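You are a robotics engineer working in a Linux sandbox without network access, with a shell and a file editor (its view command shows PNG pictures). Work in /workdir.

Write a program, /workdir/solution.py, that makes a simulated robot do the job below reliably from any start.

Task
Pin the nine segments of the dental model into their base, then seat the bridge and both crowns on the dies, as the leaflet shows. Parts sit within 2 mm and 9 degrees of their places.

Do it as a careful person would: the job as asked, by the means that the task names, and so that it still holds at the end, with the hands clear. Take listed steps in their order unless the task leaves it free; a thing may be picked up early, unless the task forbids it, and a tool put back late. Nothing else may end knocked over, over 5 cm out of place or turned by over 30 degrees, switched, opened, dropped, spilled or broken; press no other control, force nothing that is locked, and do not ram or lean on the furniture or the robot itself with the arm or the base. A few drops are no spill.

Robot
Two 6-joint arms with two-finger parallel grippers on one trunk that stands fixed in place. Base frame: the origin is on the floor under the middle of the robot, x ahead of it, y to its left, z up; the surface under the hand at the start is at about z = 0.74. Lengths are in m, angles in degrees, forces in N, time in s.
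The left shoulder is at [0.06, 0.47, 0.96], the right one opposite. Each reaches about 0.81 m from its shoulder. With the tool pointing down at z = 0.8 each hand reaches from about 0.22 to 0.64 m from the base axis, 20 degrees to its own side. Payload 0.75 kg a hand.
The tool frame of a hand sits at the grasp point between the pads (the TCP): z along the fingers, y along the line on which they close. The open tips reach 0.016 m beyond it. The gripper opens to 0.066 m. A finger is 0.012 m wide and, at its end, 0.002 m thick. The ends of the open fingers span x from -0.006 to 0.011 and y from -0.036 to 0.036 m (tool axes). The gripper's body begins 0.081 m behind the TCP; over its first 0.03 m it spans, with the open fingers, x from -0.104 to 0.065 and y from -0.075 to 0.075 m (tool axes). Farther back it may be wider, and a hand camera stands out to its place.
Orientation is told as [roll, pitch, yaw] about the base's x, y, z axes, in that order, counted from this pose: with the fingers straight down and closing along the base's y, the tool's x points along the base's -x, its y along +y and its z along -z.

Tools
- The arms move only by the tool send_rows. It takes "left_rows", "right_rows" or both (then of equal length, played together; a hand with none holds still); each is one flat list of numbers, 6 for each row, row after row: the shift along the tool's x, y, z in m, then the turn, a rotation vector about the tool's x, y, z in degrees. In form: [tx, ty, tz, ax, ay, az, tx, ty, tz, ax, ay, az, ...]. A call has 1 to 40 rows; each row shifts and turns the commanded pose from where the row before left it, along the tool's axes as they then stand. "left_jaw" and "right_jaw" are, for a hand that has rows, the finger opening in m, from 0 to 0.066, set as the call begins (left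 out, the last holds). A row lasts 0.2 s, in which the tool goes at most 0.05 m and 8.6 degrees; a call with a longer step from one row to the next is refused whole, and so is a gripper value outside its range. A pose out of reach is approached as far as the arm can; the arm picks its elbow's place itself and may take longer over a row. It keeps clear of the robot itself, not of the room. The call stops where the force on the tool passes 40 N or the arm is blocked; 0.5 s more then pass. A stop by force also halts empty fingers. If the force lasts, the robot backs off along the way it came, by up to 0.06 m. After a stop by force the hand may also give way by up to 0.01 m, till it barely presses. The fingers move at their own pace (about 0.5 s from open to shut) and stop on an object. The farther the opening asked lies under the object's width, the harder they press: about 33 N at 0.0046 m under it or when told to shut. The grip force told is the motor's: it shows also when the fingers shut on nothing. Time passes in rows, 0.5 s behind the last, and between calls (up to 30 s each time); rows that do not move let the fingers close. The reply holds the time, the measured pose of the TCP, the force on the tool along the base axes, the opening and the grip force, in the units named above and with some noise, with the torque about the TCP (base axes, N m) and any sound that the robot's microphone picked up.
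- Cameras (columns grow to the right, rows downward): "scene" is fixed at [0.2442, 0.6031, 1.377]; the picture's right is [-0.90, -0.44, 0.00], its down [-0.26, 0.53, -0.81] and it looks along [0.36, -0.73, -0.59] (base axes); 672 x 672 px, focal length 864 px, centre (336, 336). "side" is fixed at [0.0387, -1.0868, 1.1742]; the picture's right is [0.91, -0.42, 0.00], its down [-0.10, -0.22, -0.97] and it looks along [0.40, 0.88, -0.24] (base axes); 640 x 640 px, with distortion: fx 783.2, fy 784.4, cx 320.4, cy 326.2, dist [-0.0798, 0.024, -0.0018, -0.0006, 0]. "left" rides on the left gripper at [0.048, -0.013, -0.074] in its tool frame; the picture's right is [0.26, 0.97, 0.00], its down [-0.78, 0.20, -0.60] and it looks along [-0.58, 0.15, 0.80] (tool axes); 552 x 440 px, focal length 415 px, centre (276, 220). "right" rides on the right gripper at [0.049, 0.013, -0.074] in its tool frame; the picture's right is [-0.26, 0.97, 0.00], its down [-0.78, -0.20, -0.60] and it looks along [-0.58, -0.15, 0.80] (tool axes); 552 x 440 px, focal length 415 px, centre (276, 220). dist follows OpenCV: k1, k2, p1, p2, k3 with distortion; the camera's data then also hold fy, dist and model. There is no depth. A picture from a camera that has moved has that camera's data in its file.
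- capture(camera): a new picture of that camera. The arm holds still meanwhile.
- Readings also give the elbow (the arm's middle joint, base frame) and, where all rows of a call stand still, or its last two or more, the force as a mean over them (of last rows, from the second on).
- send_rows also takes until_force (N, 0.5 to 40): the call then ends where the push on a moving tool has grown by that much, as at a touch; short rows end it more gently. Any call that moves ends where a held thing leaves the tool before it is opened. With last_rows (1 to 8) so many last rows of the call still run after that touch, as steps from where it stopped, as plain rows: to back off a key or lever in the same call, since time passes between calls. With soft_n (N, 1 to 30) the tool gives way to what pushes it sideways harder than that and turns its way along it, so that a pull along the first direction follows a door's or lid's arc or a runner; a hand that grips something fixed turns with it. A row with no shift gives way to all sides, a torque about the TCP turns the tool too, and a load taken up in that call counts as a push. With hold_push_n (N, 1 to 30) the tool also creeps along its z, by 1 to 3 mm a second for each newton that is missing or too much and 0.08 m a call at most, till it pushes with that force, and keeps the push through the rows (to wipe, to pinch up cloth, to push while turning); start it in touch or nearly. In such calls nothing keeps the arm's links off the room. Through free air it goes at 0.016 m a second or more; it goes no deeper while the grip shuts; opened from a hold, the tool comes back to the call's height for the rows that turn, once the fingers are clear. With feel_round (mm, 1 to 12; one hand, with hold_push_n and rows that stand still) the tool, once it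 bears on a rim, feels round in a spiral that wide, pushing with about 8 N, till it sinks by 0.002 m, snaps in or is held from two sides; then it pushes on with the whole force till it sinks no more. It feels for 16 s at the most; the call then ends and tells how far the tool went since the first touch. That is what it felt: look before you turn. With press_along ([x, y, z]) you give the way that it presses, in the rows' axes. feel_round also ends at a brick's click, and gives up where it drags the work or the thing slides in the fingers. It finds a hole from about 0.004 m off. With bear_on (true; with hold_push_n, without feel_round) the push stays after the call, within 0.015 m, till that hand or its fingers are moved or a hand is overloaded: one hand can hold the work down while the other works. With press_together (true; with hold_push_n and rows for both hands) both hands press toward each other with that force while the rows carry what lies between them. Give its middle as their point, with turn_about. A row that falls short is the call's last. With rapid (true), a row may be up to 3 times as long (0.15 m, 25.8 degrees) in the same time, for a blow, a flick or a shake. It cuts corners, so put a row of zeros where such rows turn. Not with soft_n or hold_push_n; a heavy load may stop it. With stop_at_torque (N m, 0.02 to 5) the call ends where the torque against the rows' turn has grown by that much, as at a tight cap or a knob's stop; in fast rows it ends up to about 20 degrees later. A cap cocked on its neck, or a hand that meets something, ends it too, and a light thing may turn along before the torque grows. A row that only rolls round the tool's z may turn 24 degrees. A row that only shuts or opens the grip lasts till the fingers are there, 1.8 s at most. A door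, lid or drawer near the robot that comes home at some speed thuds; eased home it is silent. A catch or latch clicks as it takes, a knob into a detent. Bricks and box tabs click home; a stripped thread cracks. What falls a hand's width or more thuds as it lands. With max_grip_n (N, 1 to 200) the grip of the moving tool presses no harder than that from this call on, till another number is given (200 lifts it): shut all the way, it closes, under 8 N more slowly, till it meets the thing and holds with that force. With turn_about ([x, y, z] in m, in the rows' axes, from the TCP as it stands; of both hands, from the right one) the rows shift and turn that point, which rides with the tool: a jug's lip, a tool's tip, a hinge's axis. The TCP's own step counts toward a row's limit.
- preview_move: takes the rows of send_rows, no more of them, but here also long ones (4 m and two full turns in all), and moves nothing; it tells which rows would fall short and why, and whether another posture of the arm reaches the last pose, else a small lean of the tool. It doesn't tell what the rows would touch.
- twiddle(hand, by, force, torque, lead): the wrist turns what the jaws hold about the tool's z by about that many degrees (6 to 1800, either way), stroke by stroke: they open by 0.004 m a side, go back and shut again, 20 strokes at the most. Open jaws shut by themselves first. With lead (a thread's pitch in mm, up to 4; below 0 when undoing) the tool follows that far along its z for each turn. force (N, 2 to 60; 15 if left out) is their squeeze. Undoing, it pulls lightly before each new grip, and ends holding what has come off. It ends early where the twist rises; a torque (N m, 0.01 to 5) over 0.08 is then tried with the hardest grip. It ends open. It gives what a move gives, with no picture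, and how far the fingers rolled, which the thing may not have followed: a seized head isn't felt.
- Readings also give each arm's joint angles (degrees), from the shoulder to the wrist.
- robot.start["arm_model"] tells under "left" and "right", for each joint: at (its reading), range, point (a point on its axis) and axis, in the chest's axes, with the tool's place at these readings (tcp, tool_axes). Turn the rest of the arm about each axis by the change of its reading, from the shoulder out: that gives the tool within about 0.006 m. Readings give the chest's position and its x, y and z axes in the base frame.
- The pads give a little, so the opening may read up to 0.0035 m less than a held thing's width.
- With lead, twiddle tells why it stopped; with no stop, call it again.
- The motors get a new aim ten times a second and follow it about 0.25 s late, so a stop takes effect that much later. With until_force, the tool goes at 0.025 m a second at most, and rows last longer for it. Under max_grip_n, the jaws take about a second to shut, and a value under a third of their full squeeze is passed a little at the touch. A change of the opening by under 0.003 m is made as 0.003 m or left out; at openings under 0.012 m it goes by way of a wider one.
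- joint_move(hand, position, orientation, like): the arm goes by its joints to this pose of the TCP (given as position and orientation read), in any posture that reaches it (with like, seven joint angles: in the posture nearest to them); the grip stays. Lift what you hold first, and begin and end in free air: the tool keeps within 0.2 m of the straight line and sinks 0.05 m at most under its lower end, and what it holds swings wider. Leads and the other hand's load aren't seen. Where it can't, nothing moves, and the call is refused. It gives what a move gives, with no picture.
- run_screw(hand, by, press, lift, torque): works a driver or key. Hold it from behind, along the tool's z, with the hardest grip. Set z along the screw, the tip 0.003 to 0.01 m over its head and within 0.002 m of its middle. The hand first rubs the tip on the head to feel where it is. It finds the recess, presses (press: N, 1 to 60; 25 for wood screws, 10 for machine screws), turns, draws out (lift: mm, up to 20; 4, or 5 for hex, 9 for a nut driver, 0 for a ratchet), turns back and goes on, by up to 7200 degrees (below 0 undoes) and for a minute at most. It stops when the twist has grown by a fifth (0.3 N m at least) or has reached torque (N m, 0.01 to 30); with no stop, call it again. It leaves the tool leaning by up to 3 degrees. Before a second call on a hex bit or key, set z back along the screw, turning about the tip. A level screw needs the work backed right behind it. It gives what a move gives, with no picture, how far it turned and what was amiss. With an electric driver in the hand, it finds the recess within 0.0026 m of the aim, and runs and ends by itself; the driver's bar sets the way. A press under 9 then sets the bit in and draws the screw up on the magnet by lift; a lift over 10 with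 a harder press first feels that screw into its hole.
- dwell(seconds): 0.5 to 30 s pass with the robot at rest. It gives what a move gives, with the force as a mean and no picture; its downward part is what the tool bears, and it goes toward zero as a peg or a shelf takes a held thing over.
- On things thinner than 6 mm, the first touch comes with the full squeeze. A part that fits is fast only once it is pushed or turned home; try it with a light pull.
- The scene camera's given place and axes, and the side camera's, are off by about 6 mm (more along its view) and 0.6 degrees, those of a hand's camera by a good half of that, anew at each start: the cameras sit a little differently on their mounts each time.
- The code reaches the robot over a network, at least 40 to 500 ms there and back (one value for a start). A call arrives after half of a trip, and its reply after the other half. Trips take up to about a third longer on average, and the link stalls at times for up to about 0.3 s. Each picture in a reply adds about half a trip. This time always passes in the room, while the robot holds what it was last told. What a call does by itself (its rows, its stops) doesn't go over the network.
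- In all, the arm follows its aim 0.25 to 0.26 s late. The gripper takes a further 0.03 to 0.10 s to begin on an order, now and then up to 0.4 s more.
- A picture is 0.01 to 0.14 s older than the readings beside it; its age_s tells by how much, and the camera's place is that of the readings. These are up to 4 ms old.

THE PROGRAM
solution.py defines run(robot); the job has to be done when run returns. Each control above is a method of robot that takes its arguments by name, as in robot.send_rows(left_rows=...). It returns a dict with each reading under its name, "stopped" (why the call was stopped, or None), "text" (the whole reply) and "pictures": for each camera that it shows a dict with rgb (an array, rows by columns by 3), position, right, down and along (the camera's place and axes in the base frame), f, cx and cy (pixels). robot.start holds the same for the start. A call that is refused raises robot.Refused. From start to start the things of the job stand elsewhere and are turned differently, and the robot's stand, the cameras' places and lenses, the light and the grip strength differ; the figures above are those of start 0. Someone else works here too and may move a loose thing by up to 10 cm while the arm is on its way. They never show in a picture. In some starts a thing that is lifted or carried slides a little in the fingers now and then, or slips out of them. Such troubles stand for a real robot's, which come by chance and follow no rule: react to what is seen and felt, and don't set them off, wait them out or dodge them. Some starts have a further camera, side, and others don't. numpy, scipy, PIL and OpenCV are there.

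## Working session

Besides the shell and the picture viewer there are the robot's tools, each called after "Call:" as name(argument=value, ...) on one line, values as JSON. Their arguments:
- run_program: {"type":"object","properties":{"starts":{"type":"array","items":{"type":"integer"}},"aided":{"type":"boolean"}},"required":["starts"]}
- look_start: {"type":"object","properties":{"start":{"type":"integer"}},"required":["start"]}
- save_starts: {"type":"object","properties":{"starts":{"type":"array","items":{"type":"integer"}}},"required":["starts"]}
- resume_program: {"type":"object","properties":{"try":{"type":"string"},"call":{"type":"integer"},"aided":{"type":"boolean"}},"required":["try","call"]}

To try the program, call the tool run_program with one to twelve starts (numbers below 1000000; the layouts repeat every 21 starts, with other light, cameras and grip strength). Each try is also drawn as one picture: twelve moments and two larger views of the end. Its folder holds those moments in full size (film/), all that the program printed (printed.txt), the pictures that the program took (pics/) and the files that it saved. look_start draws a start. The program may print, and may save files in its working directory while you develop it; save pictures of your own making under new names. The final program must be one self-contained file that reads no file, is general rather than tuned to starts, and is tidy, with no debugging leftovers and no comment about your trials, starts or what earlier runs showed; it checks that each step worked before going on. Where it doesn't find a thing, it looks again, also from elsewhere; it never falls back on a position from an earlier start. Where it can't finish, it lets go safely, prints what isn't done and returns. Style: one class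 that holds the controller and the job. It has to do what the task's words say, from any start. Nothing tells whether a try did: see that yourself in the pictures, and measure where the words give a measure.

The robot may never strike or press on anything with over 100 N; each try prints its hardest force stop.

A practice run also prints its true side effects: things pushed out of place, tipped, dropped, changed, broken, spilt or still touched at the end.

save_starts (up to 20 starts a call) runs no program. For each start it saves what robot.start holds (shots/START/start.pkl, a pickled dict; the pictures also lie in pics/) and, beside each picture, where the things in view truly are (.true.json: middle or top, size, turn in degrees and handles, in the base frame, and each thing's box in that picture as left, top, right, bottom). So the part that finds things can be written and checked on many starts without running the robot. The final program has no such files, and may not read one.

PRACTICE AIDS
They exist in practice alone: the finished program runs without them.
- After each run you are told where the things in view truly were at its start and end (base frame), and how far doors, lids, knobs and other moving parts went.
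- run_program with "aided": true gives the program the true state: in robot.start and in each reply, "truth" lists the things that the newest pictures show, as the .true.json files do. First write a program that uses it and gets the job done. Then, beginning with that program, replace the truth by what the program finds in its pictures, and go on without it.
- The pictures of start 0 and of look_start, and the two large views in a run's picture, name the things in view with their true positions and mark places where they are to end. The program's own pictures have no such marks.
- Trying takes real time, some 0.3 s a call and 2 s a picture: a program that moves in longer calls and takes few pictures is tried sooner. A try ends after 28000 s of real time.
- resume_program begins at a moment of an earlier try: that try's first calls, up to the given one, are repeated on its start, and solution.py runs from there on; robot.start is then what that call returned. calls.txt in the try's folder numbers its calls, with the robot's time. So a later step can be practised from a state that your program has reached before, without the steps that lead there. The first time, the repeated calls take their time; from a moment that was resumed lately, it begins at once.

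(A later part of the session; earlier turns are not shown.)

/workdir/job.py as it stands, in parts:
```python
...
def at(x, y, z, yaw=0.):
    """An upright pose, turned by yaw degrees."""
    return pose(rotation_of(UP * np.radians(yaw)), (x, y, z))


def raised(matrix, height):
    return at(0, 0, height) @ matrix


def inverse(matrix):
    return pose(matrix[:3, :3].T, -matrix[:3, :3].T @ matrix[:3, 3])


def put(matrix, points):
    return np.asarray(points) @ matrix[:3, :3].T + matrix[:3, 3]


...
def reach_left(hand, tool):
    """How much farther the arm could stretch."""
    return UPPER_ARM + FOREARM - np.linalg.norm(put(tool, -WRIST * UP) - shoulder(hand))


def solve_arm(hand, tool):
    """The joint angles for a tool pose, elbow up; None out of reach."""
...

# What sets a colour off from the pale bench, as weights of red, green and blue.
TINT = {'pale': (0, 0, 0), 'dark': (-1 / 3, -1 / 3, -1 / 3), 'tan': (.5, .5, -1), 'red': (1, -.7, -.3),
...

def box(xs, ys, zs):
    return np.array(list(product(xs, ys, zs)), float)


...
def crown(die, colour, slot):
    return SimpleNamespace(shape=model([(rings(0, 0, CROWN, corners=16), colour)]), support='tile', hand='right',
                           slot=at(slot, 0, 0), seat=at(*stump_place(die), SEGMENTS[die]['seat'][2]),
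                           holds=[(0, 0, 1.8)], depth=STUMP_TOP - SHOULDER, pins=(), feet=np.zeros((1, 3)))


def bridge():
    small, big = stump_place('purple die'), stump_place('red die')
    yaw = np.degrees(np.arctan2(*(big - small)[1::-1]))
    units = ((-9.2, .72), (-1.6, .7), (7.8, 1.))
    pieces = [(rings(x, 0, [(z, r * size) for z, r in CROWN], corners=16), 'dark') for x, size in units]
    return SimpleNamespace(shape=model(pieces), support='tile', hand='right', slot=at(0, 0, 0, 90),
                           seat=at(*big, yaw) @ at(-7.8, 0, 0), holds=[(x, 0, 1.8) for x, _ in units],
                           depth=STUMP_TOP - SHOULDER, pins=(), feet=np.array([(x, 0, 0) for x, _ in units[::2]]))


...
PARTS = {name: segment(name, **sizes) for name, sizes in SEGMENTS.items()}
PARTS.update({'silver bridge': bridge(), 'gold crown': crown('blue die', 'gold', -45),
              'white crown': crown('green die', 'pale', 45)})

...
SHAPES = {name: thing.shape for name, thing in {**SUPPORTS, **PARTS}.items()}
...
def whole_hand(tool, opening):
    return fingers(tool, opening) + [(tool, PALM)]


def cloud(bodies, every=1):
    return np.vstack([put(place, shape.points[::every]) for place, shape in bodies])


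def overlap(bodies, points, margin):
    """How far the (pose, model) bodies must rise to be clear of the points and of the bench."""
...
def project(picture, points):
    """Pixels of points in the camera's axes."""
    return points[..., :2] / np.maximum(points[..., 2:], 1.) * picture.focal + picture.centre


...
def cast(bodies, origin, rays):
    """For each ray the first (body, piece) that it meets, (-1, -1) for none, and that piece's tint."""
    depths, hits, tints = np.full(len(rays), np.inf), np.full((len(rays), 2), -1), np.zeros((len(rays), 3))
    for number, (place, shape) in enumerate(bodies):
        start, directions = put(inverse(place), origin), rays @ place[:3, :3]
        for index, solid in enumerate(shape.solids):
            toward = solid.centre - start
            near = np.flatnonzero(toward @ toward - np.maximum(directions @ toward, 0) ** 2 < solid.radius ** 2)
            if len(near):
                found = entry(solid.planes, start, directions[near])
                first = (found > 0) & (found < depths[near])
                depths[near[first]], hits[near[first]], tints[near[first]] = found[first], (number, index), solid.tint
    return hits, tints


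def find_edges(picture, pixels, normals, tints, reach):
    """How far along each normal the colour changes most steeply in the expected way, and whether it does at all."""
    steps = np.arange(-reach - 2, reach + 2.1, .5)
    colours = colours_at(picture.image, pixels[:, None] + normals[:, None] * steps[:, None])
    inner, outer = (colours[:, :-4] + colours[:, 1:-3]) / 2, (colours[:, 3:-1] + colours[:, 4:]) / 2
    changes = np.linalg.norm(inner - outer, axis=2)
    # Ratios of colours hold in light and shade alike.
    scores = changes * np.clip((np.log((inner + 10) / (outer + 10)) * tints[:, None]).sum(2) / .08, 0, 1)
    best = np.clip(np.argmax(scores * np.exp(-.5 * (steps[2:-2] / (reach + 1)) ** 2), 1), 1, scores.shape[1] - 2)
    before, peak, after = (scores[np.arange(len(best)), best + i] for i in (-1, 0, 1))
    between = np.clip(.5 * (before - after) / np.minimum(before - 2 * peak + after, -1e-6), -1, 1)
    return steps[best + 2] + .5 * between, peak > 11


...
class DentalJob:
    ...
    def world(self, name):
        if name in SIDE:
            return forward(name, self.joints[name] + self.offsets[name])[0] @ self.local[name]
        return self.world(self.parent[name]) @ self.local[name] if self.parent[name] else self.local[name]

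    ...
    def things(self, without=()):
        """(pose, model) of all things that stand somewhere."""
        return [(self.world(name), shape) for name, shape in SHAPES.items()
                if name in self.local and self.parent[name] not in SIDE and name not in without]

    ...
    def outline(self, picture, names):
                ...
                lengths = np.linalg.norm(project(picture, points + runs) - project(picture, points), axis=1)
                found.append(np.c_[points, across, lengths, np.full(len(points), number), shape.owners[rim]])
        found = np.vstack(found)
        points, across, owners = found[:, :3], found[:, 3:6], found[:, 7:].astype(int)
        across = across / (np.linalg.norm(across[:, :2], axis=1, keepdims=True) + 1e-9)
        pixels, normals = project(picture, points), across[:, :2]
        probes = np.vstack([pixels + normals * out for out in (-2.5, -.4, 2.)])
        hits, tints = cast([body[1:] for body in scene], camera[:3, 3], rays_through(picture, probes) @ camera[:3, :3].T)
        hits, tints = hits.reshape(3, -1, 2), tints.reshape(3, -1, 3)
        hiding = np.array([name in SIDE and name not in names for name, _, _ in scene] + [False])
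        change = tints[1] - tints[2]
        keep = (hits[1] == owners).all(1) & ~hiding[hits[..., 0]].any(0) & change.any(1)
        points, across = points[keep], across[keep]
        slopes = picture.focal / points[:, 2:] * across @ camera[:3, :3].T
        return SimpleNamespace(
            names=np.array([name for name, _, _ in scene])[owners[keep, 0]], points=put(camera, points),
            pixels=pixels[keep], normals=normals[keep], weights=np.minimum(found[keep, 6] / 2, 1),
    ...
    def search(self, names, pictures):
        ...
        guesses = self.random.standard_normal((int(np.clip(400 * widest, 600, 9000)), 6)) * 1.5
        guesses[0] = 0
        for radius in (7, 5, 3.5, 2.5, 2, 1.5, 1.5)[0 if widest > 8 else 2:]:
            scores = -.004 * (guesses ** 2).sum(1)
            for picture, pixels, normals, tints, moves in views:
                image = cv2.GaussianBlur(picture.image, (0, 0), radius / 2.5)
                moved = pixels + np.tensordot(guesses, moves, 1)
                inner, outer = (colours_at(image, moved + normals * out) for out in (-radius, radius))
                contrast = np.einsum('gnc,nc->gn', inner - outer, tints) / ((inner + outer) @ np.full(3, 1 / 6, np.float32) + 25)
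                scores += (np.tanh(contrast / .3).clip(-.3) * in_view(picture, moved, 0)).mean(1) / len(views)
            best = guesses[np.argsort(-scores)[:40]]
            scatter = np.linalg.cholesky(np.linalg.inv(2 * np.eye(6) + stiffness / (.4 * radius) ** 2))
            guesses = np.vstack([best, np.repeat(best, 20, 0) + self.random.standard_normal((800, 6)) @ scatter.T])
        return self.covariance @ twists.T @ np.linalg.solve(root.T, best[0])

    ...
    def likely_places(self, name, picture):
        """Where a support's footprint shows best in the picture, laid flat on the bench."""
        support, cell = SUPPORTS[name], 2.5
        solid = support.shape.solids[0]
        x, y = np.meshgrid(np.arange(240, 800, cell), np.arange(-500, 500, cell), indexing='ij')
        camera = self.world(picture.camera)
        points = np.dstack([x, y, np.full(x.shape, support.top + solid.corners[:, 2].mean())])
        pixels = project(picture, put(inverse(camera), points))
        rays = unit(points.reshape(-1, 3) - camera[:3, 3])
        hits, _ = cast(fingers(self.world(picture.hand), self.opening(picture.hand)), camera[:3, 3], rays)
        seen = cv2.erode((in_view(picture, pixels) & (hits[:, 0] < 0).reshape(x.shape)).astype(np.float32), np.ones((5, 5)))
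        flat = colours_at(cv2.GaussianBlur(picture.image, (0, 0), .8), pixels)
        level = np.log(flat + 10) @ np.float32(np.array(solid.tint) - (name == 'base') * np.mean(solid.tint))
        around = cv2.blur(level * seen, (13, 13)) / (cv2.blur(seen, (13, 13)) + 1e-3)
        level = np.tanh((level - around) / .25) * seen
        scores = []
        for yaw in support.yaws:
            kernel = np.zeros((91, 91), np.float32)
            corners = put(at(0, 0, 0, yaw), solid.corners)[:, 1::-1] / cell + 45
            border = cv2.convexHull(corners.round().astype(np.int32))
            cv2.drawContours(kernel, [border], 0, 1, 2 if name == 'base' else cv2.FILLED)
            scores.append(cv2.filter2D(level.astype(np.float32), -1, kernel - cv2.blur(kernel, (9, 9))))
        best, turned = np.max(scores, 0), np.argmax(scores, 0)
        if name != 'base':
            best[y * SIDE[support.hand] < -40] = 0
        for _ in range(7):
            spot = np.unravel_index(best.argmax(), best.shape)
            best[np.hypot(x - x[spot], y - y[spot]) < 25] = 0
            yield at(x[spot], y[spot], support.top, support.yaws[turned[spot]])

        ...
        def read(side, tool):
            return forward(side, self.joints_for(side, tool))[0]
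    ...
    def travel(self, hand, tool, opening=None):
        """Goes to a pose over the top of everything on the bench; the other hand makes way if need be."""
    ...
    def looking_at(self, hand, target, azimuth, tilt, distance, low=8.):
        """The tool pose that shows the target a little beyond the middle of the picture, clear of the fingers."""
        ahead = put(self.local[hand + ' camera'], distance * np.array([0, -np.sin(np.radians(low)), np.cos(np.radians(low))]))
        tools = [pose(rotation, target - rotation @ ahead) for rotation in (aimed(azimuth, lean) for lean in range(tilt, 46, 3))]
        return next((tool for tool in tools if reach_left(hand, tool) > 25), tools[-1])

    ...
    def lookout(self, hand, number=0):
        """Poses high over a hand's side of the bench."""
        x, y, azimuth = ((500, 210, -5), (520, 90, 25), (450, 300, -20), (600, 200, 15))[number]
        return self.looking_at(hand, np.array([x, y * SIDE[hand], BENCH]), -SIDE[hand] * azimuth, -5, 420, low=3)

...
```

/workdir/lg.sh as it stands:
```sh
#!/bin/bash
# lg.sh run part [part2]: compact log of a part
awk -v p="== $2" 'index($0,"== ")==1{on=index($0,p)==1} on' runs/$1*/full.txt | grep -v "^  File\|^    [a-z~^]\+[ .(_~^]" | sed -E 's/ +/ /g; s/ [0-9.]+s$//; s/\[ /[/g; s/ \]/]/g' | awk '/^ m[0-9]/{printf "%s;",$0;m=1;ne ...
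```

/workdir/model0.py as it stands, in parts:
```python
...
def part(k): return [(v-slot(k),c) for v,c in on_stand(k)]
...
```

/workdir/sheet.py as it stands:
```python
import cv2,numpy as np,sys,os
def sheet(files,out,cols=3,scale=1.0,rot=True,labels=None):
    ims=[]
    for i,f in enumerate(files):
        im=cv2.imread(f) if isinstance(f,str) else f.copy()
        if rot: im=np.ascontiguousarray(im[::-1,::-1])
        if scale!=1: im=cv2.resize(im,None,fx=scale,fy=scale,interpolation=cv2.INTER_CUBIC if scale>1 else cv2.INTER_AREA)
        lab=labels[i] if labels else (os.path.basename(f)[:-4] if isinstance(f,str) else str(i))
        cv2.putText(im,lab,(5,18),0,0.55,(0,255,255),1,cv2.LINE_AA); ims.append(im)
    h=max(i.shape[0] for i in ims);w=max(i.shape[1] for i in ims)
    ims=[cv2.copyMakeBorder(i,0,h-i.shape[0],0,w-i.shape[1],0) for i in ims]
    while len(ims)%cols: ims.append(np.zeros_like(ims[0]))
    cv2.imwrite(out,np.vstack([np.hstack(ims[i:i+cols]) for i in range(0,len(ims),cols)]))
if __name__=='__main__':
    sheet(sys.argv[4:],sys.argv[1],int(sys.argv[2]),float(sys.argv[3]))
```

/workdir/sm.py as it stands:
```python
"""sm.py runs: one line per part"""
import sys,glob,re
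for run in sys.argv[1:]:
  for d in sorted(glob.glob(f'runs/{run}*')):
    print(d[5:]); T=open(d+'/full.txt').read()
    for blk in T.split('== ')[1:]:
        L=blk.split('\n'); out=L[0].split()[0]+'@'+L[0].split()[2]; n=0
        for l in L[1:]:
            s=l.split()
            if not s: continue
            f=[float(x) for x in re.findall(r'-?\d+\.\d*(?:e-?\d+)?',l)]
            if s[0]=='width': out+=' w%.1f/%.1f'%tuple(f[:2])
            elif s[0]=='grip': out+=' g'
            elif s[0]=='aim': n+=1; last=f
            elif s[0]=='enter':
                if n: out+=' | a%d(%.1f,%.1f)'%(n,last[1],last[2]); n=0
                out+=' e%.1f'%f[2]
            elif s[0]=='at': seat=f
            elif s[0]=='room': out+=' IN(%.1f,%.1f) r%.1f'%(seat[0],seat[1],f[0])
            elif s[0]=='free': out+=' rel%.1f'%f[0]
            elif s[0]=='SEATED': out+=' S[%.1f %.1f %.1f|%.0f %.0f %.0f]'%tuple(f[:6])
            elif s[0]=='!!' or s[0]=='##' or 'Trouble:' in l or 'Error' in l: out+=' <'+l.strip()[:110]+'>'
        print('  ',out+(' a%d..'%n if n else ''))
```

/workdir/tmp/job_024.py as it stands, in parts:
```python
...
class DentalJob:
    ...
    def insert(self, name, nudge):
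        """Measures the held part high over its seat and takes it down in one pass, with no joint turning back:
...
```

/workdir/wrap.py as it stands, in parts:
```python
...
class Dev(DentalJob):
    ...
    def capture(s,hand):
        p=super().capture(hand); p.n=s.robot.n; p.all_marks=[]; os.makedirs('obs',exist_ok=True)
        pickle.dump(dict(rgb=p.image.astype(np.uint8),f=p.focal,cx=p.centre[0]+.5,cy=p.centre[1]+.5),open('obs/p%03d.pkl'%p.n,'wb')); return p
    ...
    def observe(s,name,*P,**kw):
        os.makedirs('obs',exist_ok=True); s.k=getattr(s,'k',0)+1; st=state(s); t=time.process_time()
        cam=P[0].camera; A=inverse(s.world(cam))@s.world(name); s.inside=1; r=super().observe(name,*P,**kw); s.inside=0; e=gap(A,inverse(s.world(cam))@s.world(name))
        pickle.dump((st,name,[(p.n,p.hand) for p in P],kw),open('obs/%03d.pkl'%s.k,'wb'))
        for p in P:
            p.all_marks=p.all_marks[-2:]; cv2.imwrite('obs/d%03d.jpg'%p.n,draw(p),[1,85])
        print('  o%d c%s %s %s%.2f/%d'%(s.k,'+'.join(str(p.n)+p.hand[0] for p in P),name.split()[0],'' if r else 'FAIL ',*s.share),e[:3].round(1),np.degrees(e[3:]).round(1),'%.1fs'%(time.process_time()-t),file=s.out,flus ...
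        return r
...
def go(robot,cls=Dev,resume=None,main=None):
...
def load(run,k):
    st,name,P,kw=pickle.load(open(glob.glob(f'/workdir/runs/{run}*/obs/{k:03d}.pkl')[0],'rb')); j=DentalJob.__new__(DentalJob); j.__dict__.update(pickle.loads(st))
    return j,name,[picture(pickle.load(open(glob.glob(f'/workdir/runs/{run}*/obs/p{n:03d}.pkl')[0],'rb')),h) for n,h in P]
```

```bash
cd /workdir; ./lg.sh 025_start2 bare | cut -c1-260 | head -30; ./lg.sh 025_start7 premolar | cut -c1-260 | head -22
```

```text
== bare call 411 t 365.2
 o143 c413r right 0.92/306 [-0.7 -1.7 0.1] [-0.2 0.3 -0.2]
 shown bare 1.00/57
 o144 c415r right 0.98/151 [-0.5 0.2 -0.4] [-0.1 -0. -0.]
 shown bare 0.97/105
 way 1.31 [0.4 1.2 -0.4]
 m416 r [1.5 1.2 0.5] 0.3; m417 r [2. 1.3 0.2] 0.5; m419 r [-0.8 -0. -0.8] 0.3; m421 r [-0.5 -0.4 0.4] 0.1;
 o145 c422r right 0.93/247 [0.1 -0.1 -0.2] [0.1 0. 0.1]
 shown bare 0.93/108
 grip miss [-0.59 -0.86 0.26]
 m424 r [0.6 0.3 -0.2] 0.3; m426 r [0. -0. 0.2] 0.2;
 o146 c427r right 0.94/248 [-0.1 -0.1 -0.1] [-0. 0. 0.]
 shown bare 0.96/108
 grip miss [-0.61 -0.38 0.13]
 width 13.2 15.03565118844023 3.4067656379284297
 m430 r [-0.7 -0.5 -2.3] 0.2; m431 r [-0.6 -0.7 -1.8] 0.5;
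 o147 c432r bare FAIL 0.42/120 [0. 0. 0.] [0. 0. 0.]
 o148 c432r bare 0.64/106 [1.3 -0.5 -0.3] [0.3 -8.9 5.9]
 o149 c432r bare 0.64/105 [1.4 -0.4 -0.3] [0.7 -9.4 6.4]
 o150 c436l base 0.92/389 [-0. -0.1 0.4] [-0.1 -0. -0.1]
 o151 c435r base 0.90/174 [0.2 0.3 -0.1] [-0. -0.2 0.]
 o152 c435r+436l bare FAIL 0.35/154 [0. 0. 0.] [0. 0. 0.]
 o153 c435r+436l bare FAIL 0.40/153 [0. 0. 0.] [0. 0. 0.]
 o154 c435r+436l bare 0.90/124 [0. 0.5 0.6] [4.6 -9.1 9.5]
 at seat [3.42 -2.85 31.75] [4.28 -8.87 9.92]
Traceback (most recent call last):
== premolar call 231 t 265.8
 o84 c233r right 0.93/225 [-0.8 -1.5 -0.5] [-0.4 -0. -0.1]
 shown premolar 0.88/92
 o85 c235r right 0.90/182 [-0.3 -2. -0.7] [-0.2 0. -0.1]
 shown premolar 0.87/141
 way 1.28 [-0.4 -0.4 -1.2]
 m236 r [-0.2 -0.5 0.] 0.8; m237 r [0.1 -0.7 -0.2] 0.3; m239 r [0.8 -0.6 -0.4] 0.6; m241 r [0.3 0.2 0.6] 0.3;
 o86 c242r right 0.85/196 [-0. -0.1 0.] [-0.1 -0. 0.1]
 shown premolar 0.80/144
 grip miss [-0.27 -0.57 1.13]
 m244 r [-0.3 -0.2 -0.] 0.3; m246 r [-0.1 -0.5 -0.7] 0.1; m248 r [0.2 -0.6 -0.5] 0.2; m250 r [0.1 -0.2 0.5] 0.4;
 o87 c251r right 0.86/195 [0. -0.4 -0.2] [-0.1 -0. -0.]
 shown premolar 0.81/142
 grip miss [-0.07 -0.64 0.7]
 m253 r [-0.2 -0.6 -1.1] 0.2; m255 r [-0.2 -0.3 0.5] 0.2;
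 o88 c256r right 0.83/198 [0.2 0.3 0.1] [-0. 0. -0.]
 shown premolar 0.77/144
 grip miss [0.69 -1.27 0.79]
 m258 r [0.4 0.6 0.5] 0.2; m260 r [0.1 0.1 0.5] 0.2;
 o89 c261r right 0.84/196 [-0.2 -0.3 -0.1] [-0.1 0. -0.]
 shown premolar 0.78/144
 grip miss [-0.68 -0.46 1.46]
```

View /workdir/runs/025_start2/film.png

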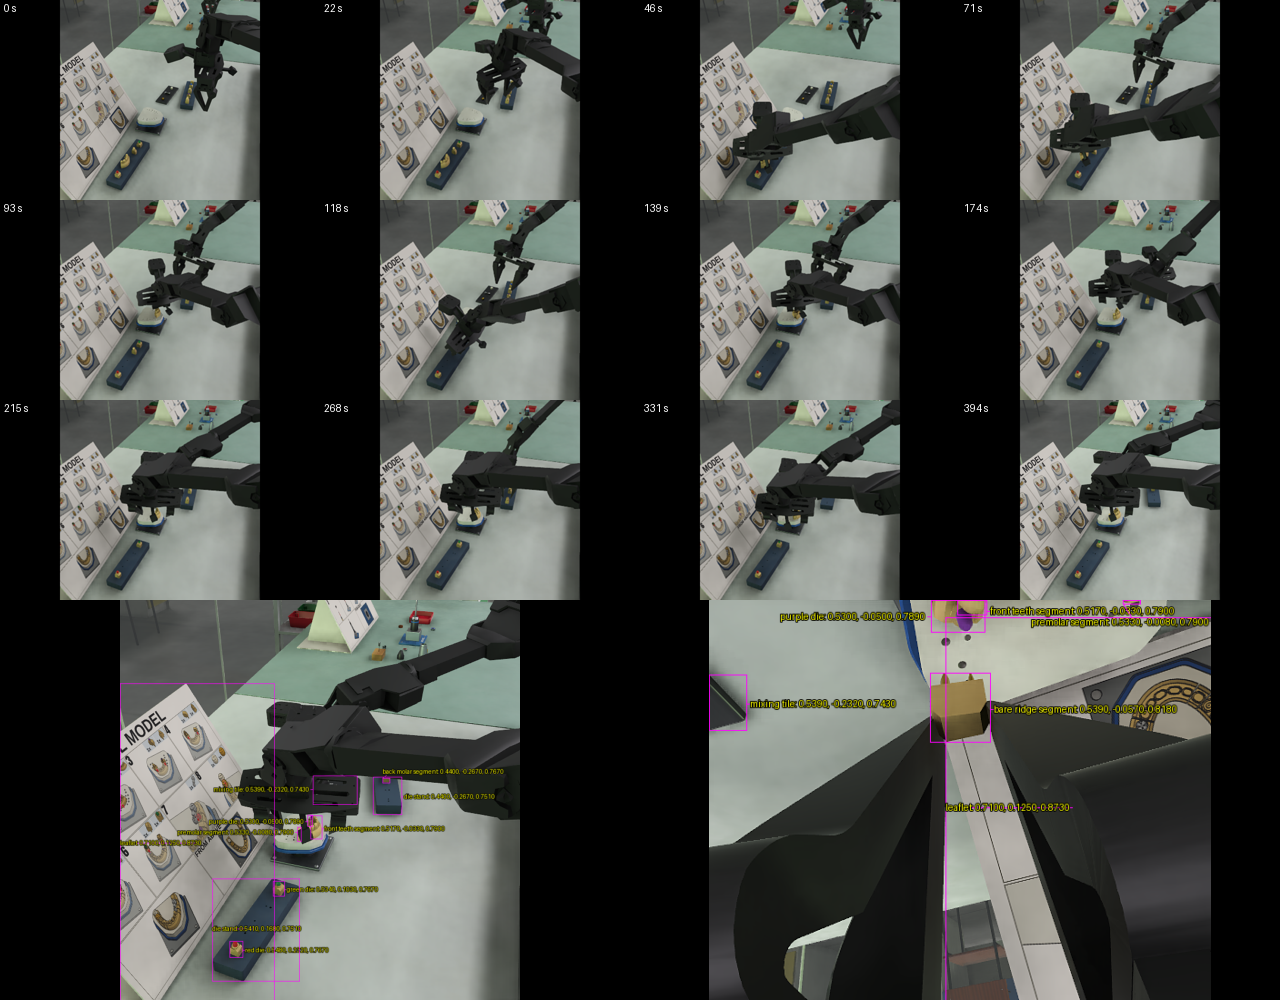

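```bash
cd /workdir
./lg.sh 025_start5 silver | head -5; cat v.py; cat tplan.py; python3 - <<'E'
import pickle,cv2,numpy as np
p=pickle.load(open('runs/025_start5/obs/p659.pkl','rb'))['rgb'][...,::-1]
cv2.imwrite('tmp/a.png',cv2.resize(p[::-1,::-1],None,fx=2,fy=2,interpolation=cv2.INTER_CUBIC))
E
```

```text
== silver call 657 t 761.7
 o232 c659r tile 0.55/245 [-0.2 -0.1 -0.2] [-0.4 0.1 0.2]
 shown silver 0.00/0
Traceback (most recent call last):
"""v.py run scale half n1 n2 ... : crops of observed pictures round their marks (r prefix = raw)"""
import sys,glob,pickle,cv2,numpy as np
from sheet import sheet
run,sc,half=sys.argv[1],float(sys.argv[2]),int(sys.argv[3]); d=glob.glob(f'/workdir/runs/{run}*')[0]; ims=[]; cols=4
A=[a for a in sys.argv[4:] if not a.startswith('c')]; cols=int(([a[1:] for a in sys.argv[4:] if a.startswith('c')] or [4])[0])
for a in A:
    n=int(a.lstrip('r')); raw=cv2.resize(pickle.load(open(f'{d}/obs/p{n:03d}.pkl','rb'))['rgb'][...,::-1],None,fx=2,fy=2,interpolation=cv2.INTER_CUBIC); im=cv2.imread(f'{d}/obs/d{n:03d}.jpg')
    if im is None: im=raw
    try: c=np.load(f'{d}/obs/c{n:03d}.npy')*2
    except Exception: c=np.array([552,290])
    x,y=np.clip(c.astype(int),2*half,[1104-2*half,880-2*half]); ims.append((raw if a[0]=='r' else im)[y-2*half:y+2*half,x-2*half:x+2*half])
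sheet(ims,'/workdir/tmp/a.png',cols,sc/2,labels=A)
from dv import *
R={k:[] for k in PARTS}; t0=time.time()
for n in map(int,sys.argv[1:]) if sys.argv[1:] else range(21):
    j=offline(n); furnish(j,things(n))
    for k,p in PARTS.items():
        try:
            g=j.plan_grip(k); S=j.world('base')@p.seat; a,t=angles(g.grip); hold=put(g.grip,NIB)
            s='%d/%d x%.0f r%.1f s%.0f m%.0f'%(a%360,t,hold[0],g.release,g.skew,min(reach_left(p.hand,x@g.grip) for x in (S,j.world(k))))
            w=j.plan_watch(k,S@g.grip); h=OTHER[p.hand]; e=put(w@j.local[h+' camera'],(0,0,0))-S[:3,3]; s+=' w%d/%d/%.0f'%(*angles(w),np.linalg.norm(e))
        except Trouble as e: s='FAIL '+str(e)[:20]
        R[k].append(s); j.assume(k,'base',p.seat,spread(.1,.1))
for k,v in R.items(): print(k,'|',' | '.join(v))
print(time.time()-t0)
```

View /workdir/tmp/a.png

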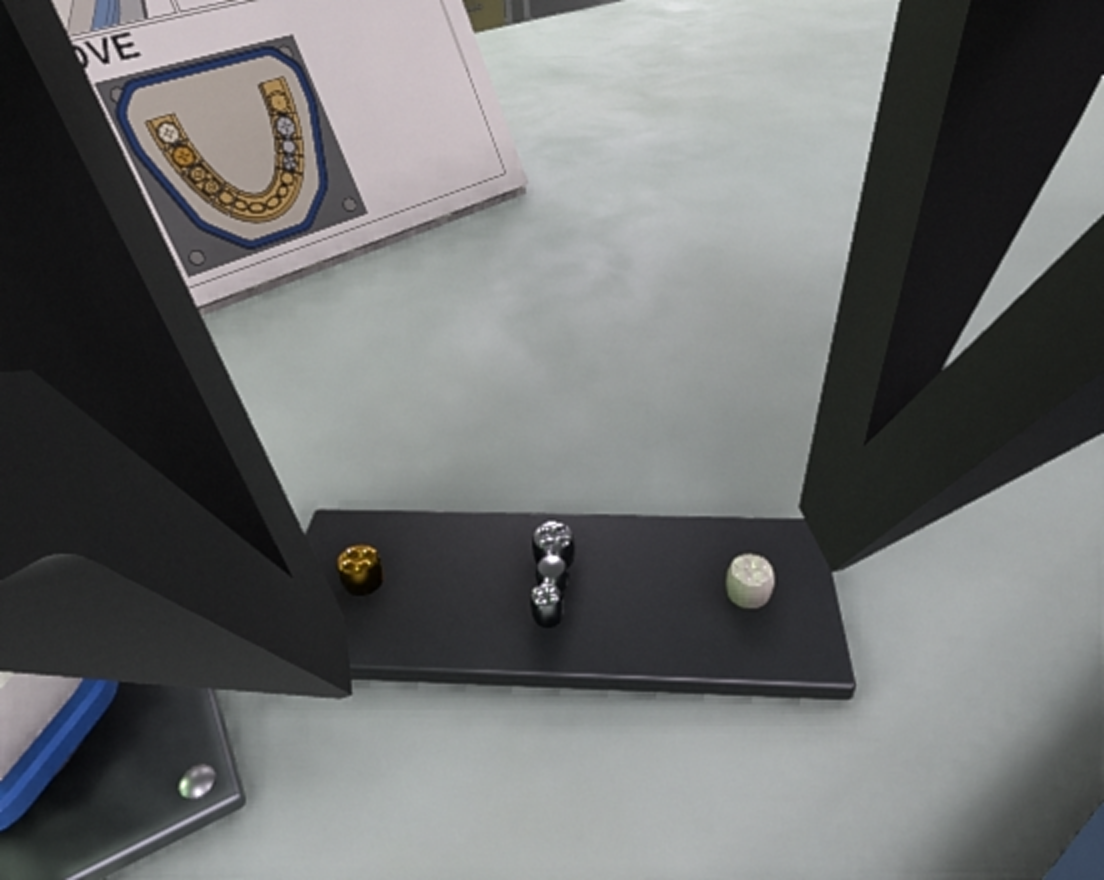

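```bash
cd /workdir; cat > solution.py <<'E'
import sys; sys.path.insert(0,'/workdir')
from wrap import *
def main(j):
    h='right'; pts=cloud(j.things(),3)
    def views(support,target,L):
        for az,tilt,d in L:
            T=j.looking_at(h,target,az,tilt,d,low=0) if tilt<46 else None
            if T is None or reach_left(h,T)<15 or solve_arm(h,T) is None: print('skip',az,tilt); continue
            T=raised(T,max(0,overlap(whole_hand(T,66),pts,7)))
            j.travel(h,T,66); p=j.capture(h); j.observe(support,p,least=.3); print('view',support,az,tilt,p.n)
    c=j.world('silver bridge')[:3,3]+[0,0,4]
    views('tile',c,[(-34,10,130),(-34,42,120),(10,40,120),(56,15,125),(56,44,120),(100,40,120),(-80,40,120)])
    views('tile',j.world('gold crown')[:3,3]+[0,0,4],[(-20,40,115),(40,10,120)])
    views('tile',j.world('white crown')[:3,3]+[0,0,4],[(-20,40,115),(40,10,120)])
    b=j.world('base')
    views('base',put(b,(0,-22,15)),[(75,44,120),(40,20,125),(0,40,125)])
    views('base',put(b,(10,25,15)),[(80,40,125),(40,44,125)])
    j.travel(h,j.lookout(h))
def run(robot): go(robot,resume=('/workdir/runs/025_start5/ck_silver.pkl',657),main=main)
E
```

```text
(no output)
```

Call:
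resume_program(try="025_start5", call=657, aided=true)

```text
start 5: the program ran to its end; ended at 839 s after 31 calls; force stops 0; side effects: none; picture: runs/026_start5/film.png
truly, at the start (base frame, m): front teeth segment middle [0.399, 0.18, 0.768], turned -53.0 degrees; canine segment middle [0.425, 0.142, 0.768], turned -53.0 degrees; premolar segment middle [0.378, -0.136, 0.768], turned -81.0 degrees; blue die middle [0.396, -0.244, 0.767], turned -81.0 degrees; green die middle [0.445, 0.114, 0.767], turned -53.0 degrees; purple die middle [0.384, -0.171, 0.767], turned -81.0 degrees; bare ridge segment middle [0.401, -0.277, 0.763], turned -81.0 degrees; red die middle [0.367, 0.217, 0.767], turned -53.0 degrees; back molar segment middle [0.39, -0.207, 0.767], turned -81.0 degrees; gold crown middle [0.533, -0.115, 0.75], turned -124.0 degrees; white crown middle [0.483, -0.19, 0.75], turned -124.0 degrees; silver bridge middle [0.508, -0.153, 0.75], turned -34.0 degrees; die stand middle [0.406, 0.166, 0.751], turned -53.0 degrees; die stand middle [0.39, -0.207, 0.751], turned -81.0 degrees; mixing tile middle [0.508, -0.153, 0.743], turned -124.0 degrees
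truly, at the end (base frame, m): front teeth segment middle [0.517, -0.034, 0.79], turned -75.0 degrees; canine segment middle [0.523, -0.015, 0.79], turned -144.0 degrees; premolar segment middle [0.533, -0.009, 0.79], turned -157.0 degrees; blue die middle [0.546, -0.004, 0.789], turned -168.0 degrees; green die middle [0.558, -0.003, 0.789], turned -178.0 degrees; purple die middle [0.53, -0.05, 0.789], turned -27.0 degrees; bare ridge segment middle [0.537, -0.053, 0.785], turned -19.0 degrees; red die middle [0.546, -0.056, 0.789], turned -12.0 degrees; back molar segment middle [0.56, -0.057, 0.789], turned -5.0 degrees; gold crown middle [0.533, -0.115, 0.75], turned -124.0 degrees; white crown middle [0.483, -0.19, 0.75], turned -124.0 degrees; silver bridge middle [0.508, -0.153, 0.75], turned -34.0 degrees; die stand middle [0.406, 0.166, 0.751], turned -53.0 degrees; die stand middle [0.387, -0.208, 0.751], turned -81.0 degrees; leaflet middle [0.774, -0.03, 0.873], turned -82.0 degrees; mixing tile middle [0.508, -0.153, 0.743], turned -124.0 degrees
view base 80 40 685
  o246 c687r base 0.84/476 [ 0.   0.5 -0.2] [-0.1 -0.1 -0.2] 0.5s
view base 40 44 687
```

```bash
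cd /workdir; grep -v "^  o" runs/026*/full.txt | tr '\n' ';'; cat > cr.py <<'E'
"""cr.py run scale half  name:pic ... : crops round a thing (raw, turned upright)"""
from dv import *
from wrap import load
from sheet import sheet
def byPic(run):
    R={}
    for f in sorted(glob.glob(f'/workdir/runs/{run}*/obs/[0-9]*.pkl')):
        k=int(os.path.basename(f)[:3]); st,name,P,kw=pickle.load(open(f,'rb'))
        for n,h in P: R[n]=k
    return R
def after(run,n,R={}):
    if run not in R: R[run]=byPic(run)
    j,name,P=load(run,R[run][n]); p=[p for p,(m,h) in zip(P,pickle.load(open(glob.glob(f'/workdir/runs/{run}*/obs/{R[run][n]:03d}.pkl')[0],'rb'))[2]) if m==n][0]
    j.observe(name,*P,least=.2); return j,p
def full(k): return [n for n in SHAPES if n.startswith(k)][0]
def crop(j,p,name,half,sc,marks=False,z=4):
    c=project(p,put(inverse(j.world(p.camera))@j.world(name),(0,0,z))); x,y=np.clip(c.astype(int),half,p.size-half)
    im=cv2.resize(p.image[y-half:y+half,x-half:x+half,::-1].astype(np.uint8),None,fx=sc,fy=sc,interpolation=cv2.INTER_CUBIC)
    if marks:
        sh=SHAPES[name]; V=inverse(j.world(p.camera))@j.world(name); P=put(V,sh.points); f=[(P*(n@V[:3,:3].T)).sum(1)<0 for n in (sh.normals,sh.next_normals)]
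        for u,v in project(p,P[f[0]!=f[1]]): cv2.circle(im,(int((u-x+half+.5)*sc),int((v-y+half+.5)*sc)),1,(0,255,0),-1)
    return im
if __name__=='__main__':
    run,sc,half=sys.argv[1],int(sys.argv[2]),int(sys.argv[3]); ims=[]
    for a in sys.argv[4:]:
        k,n=a.rstrip('+').split(':'); j,p=after(run,int(n)); ims.append(crop(j,p,full(k),half,sc,a.endswith('+'),17 if 'die' in full(k) else 4))
    sheet(ims,'/workdir/tmp/a.png',max(1,1300//(2*half*sc)),1,labels=sys.argv[4:])
E
python3 cr.py 026 4 54 silver:659 silver:661 silver:663 silver:665 silver:667 silver:669
```

```text
view tile -34 10 659;view tile -34 42 661;view tile 10 40 663;view tile 56 15 665;view tile 56 44 667;view tile 100 40 669;skip -80 40;view tile -20 40 671;view tile 40 10 673;view tile -20 40 675;view tile 40 10 677;view base 75 44 679;view base 40 20 681;view base 0 40 683;view base 80 40 685;view base 40 44 687;
```

View /workdir/tmp/a.png

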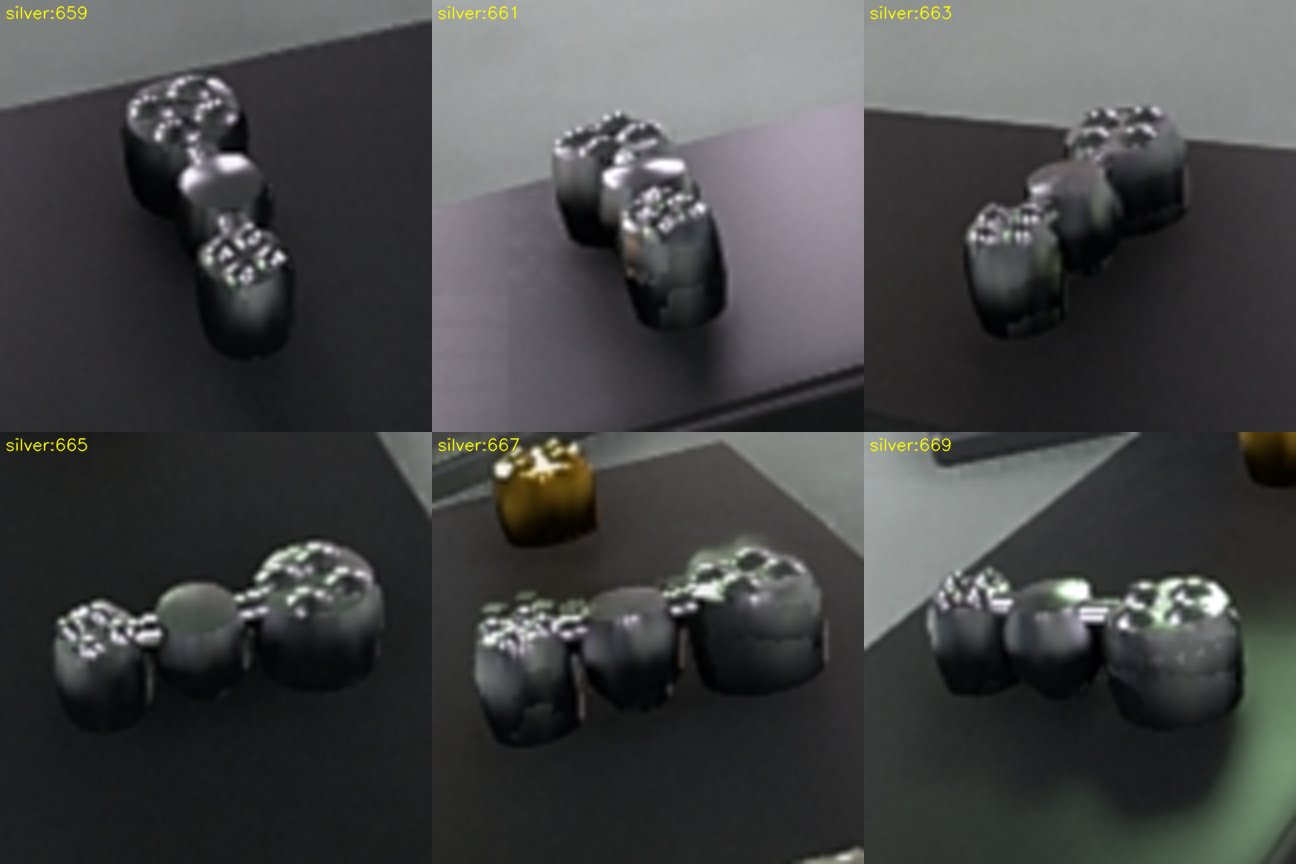

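```bash
cd /workdir; python3 cr.py 026 3 54 silver:659+ silver:665+ silver:667+ silver:669+ gold:671+ gold:673+ white:675+ white:677+ purple:679 red:681 blue:685 green:687
```

```text
(no output)
```

View /workdir/tmp/a.png

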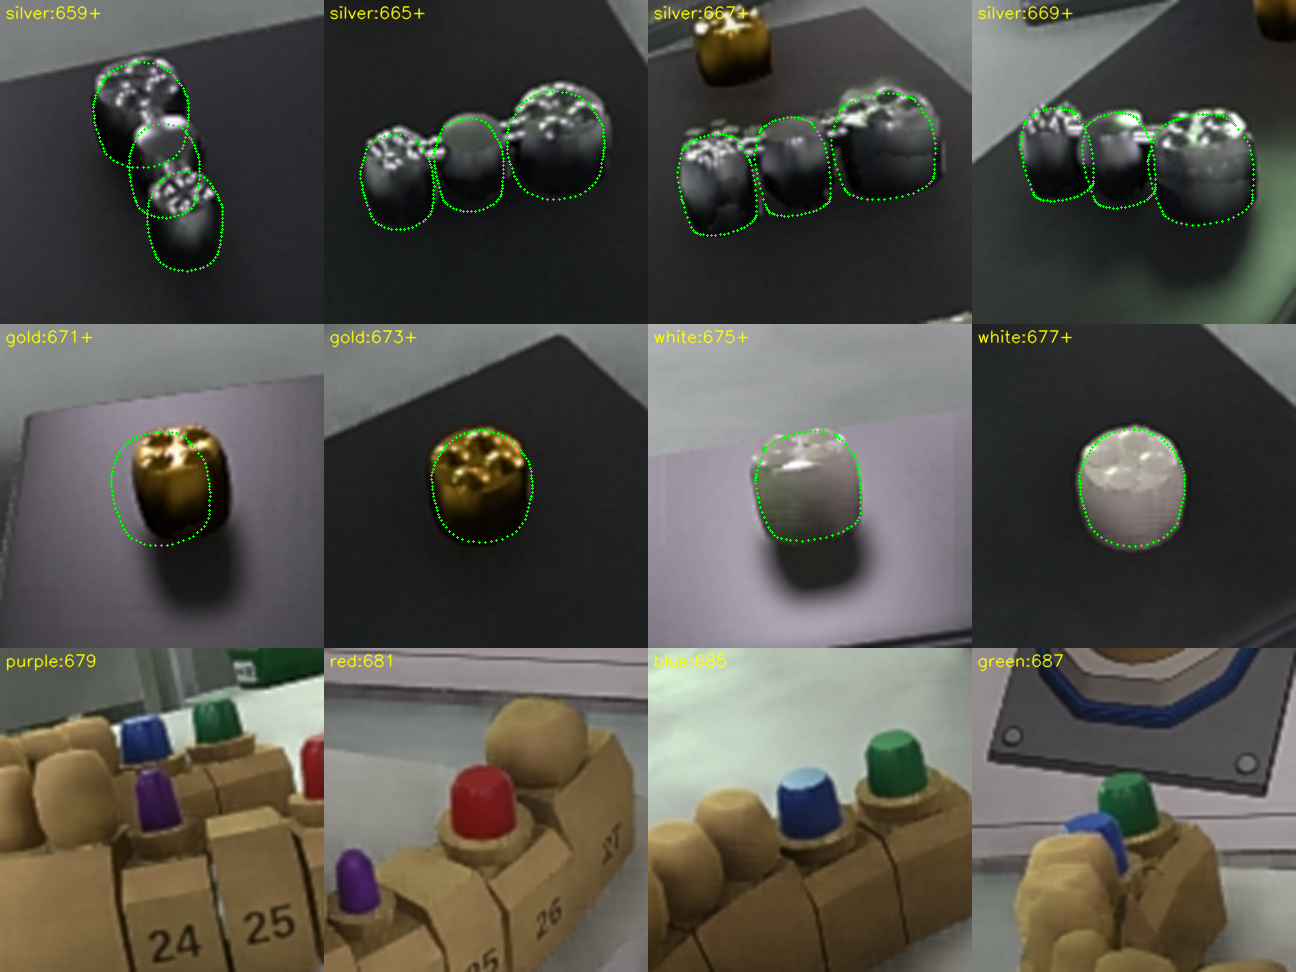

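```bash
cd /workdir; python3 - <<'E'
s=open('job.py').read()
a=s.index("# What sets a colour off"); b=s.index("def box(")
s=s[:a]+'''# What sets a colour off from the pale bench, as weights of red, green and blue and of a change either way (gloss).
TINT = {'pale': (0, 0, 0, 0), 'dark': (-1 / 3, -1 / 3, -1 / 3, 0), 'tan': (.5, .5, -1, 0), 'red': (1, -.7, -.3, 0),
        'green': (-.7, .8, -.4, 0), 'blue': (-.6, -.5, .8, 0), 'purple': (.3, -1, .5, 0),
        'gold': (.4, .3, -1, .3), 'silver': (-.08, -.08, -.08, .6), 'white': (0, 0, 0, .35)}


'''+s[b:]
s=s.replace("np.full((len(rays), 2), -1), np.zeros((len(rays), 3))","np.full((len(rays), 2), -1), np.zeros((len(rays), 4))")
s=s.replace('''def find_edges(''','''def agreement(changes, tints):
    """How far changes of colour go the expected ways."""
    return (changes * tints[..., :3]).sum(-1) + np.abs(changes).mean(-1) * np.abs(tints[..., 3])


def find_edges(''')
s=s.replace("np.clip((np.log((inner + 10) / (outer + 10)) * tints[:, None]).sum(2) / .08, 0, 1)","np.clip(agreement(np.log((inner + 10) / (outer + 10)), tints[:, None]) / .08, 0, 1)")
s=s.replace("tints.reshape(3, -1, 3)","tints.reshape(3, -1, 4)")
s=s.replace("np.einsum('gnc,nc->gn', inner - outer, tints) /","agreement(inner - outer, tints) /")
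s=s.replace("np.array(solid.tint) - (name == 'base') * np.mean(solid.tint))","np.array(solid.tint[:3]) - (name == 'base') * np.mean(solid.tint[:3]))")
s=s.replace("corners=16), 'dark') for x, size in units]","corners=16), 'silver') for x, size in units]").replace("crown('green die', 'pale', 45)","crown('green die', 'white', 45)")
open('job.py','w').write(s)
E
python3 - <<'E'
import sys; sys.path.insert(0,'/workdir')
import os; os.chdir('/workdir')
from dv import *
for k in ('gold crown','white crown','silver bridge'):
    R=[]
    for n in range(21):
        t=things(n); T=at(t['tile']['centre'][0]*1e3,t['tile']['centre'][1]*1e3,0,t['tile']['yaw']); R.append(np.r_[put(inverse(T),np.array(t[k]['centre'])*1e3),t[k]['yaw']-t['tile']['yaw']])
    print(k,np.mean(R,0),np.std(R,0))
print(t['silver bridge'],t['tile'])
E
cat fitp.py | head -50
```

```text
gold crown [-44.96  -0.09 750.     0.  ] [0.35 0.49 0.   0.  ]
white crown [ 45.06   0.12 750.     0.  ] [0.4  0.46 0.   0.  ]
silver bridge [  0.13   0.72 750.    90.  ] [0.39 0.47 0.   0.  ]
{'name': 'silver bridge', 'centre': [0.55, -0.196, 0.75], 'size': [0.026, 0.01, 0.008], 'yaw': -24.0, 'tilt': 0, 'foot_top_z': [0.746, 0.754]} {'name': 'mixing tile', 'centre': [0.549, -0.195, 0.743], 'size': [0.13, 0.048, 0.006], 'yaw': -114.0, 'tilt': 0, 'foot_top_z': [0.74, 0.746]}
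from refit import *
from wrap import load
import copy
def old_views():
    a=sys.argv; sys.argv=['x']; from vis0 import caps; sys.argv=a
    C=[c for c in caps('runs/009_start5') if 0.76<c['tag'][0][2]<0.78]; cams=pickle.load(open('tmp/parts.pkl','rb'))[1]; out=[]
    for c,(R,t) in zip(C,cams):
        h=c['hand']; j=offline(5); st=h+' stand'; j.assume(st,None,j.world(h+' camera')@inverse(pose(R,t)),spread(.3,.3))
        for k,p in PARTS.items():
            if p.support==st: j.assume(k,st,p.slot,spread(.2,.5))
        out.append((j,picture(c,h)))
    return out
def new_views(name,runs):
    out=[]
    for run in runs:
        d=glob.glob(f'runs/{run}*')[0]
        for line in open(d+'/full.txt'):
            w=line.split()
            if len(w)>3 and w[0][0]=='o' and w[0][1:].isdigit() and 'FAIL' not in line and float(w[3].split('/')[0])>.68 and w[2] in(name.split()[0],PARTS[name].support.split()[0]):
                j,n,P=load(run,int(w[0][1:]))
                if n==name or j.parent.get(name)==n:
                    if np.linalg.norm(gap(j.world(P[0].camera),j.world(name))[:3])<170 and j.observe(n,*P): out.append((j,P[0]))
    return out
def params(S):
    P={'w0':(6.78,.5),'h1':(10.17,2),'w2':(4.69,1),'h2':(14.14,2)}
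    for i,s in enumerate(S['stations']):
        end=i in(0,len(S['stations'])-1); P.update({f'sx{i}':(s[0],.3 if end else .02),f'sy{i}':(s[1],.02 if end and len(S['stations'])<4 else .2),f'sa{i}':(s[2],.03)})
    for i,t in enumerate(S.get('teeth',())): P.update({f't{i}{n}':(v,.05 if n=='r' else .4) for n,v in zip('xyabhr',t)})
    if 'teeth' in S:
        for i,(z,r) in enumerate(TOOTH): P.update({f'z{i}':(z,.001 if i in(0,4) else .05),f'r{i}':(r,.001 if i==2 else .05)})
    if 'die' in S:
        x,y,s,c=S['die']; P.update(dx=(x,.3),dy=(y,.3),c0=(.8*c,1),c1=(c,1),cz=(15.06,1),cov=(1,.1),s0=(s,.5),s1=(s-.46,.5),sz=(19.8,1),sov=(1,.1))
    for i,(p,r,z,t) in enumerate(zip(S['pins'],(1.25,.85),(-7,-6),(-10.5,-9))): P.update({f'p{i}x':(p[0],.1),f'p{i}y':(p[1],.1),f'p{i}r':(r,.3),f'p{i}z':(z,2),f'p{i}t':(t,2),f'p{i}s':(.3,.2)})
    return P
def builder(name,S,names):
    def build(x,quick=False):
        p=dict(zip(names,x)); G=np.array([(-p['w0'],0),(p['w0'],0),(-p['w0'],p['h1']),(p['w0'],p['h1']),(-p['w2'],p['h2']),(p['w2'],p['h2'])])
        sec=[np.c_[x+G[:,0]*np.sin(a),y+G[:,0]*np.cos(a),G[:,1]] for x,y,a in [(p[f'sx{i}'],p[f'sy{i}'],p[f'sa{i}']) for i in range(len(S['stations']))]]
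        L=[(np.vstack(s),'tan') for s in zip(sec,sec[1:])]+[(rings(p[f'p{i}x'],p[f'p{i}y'],((0,p[f'p{i}r']),(p[f'p{i}z'],p[f'p{i}r']),(p[f'p{i}t'],p[f'p{i}s']))),'tan') for i in(0,1)]
        for i in range(len(S.get('teeth',()))):
            x,y,a,b,h,r=[p[f't{i}{n}'] for n in 'xyabhr']; L.append((rings(x,y,[(p['h2']+p[f'z{k}']*h,p[f'r{k}']*a) for k in range(5)],b/a,r),'tan'))
        if 'die' in S: L+=[(rings(p['dx'],p['dy'],((p['h2'],p['c0']),(p['cz'],p['c1'])),p['cov'],corners=12),'tan'),(rings(p['dx'],p['dy'],((p['cz'],p['s0']),(p['sz'],p['s1'])),p['sov'],corners=16),name.split()[0])]
        return pieces(L,quick)
    return build
if __name__=='__main__':
    OLD=old_views(); ims=[]
    for name in SEGMENTS:
        if name.split()[0] not in sys.argv[2:]: continue
        V=[(copy.deepcopy(j),p) for j,p in OLD if name in j.local and len(j.outline(p,[name]).points)>40]; N=new_views(name,sys.argv[1].split(',')); N=[(j,p) for j,p in N if len(j.outline(p,[name]).points)>40]
        P=params(SEGMENTS[name]); sys.stdout=open('/dev/null','w'); x,e=refit(V+N,name,builder(name,SEGMENTS[name],list(P)),np.array([v[0] for v in P.values()]),[v[1] for v in P.values()],spread(.4,1),reaches=(6,5,4,3,2,2,1.5),bias=.2); sys.stdout=sys.__stdout__
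```

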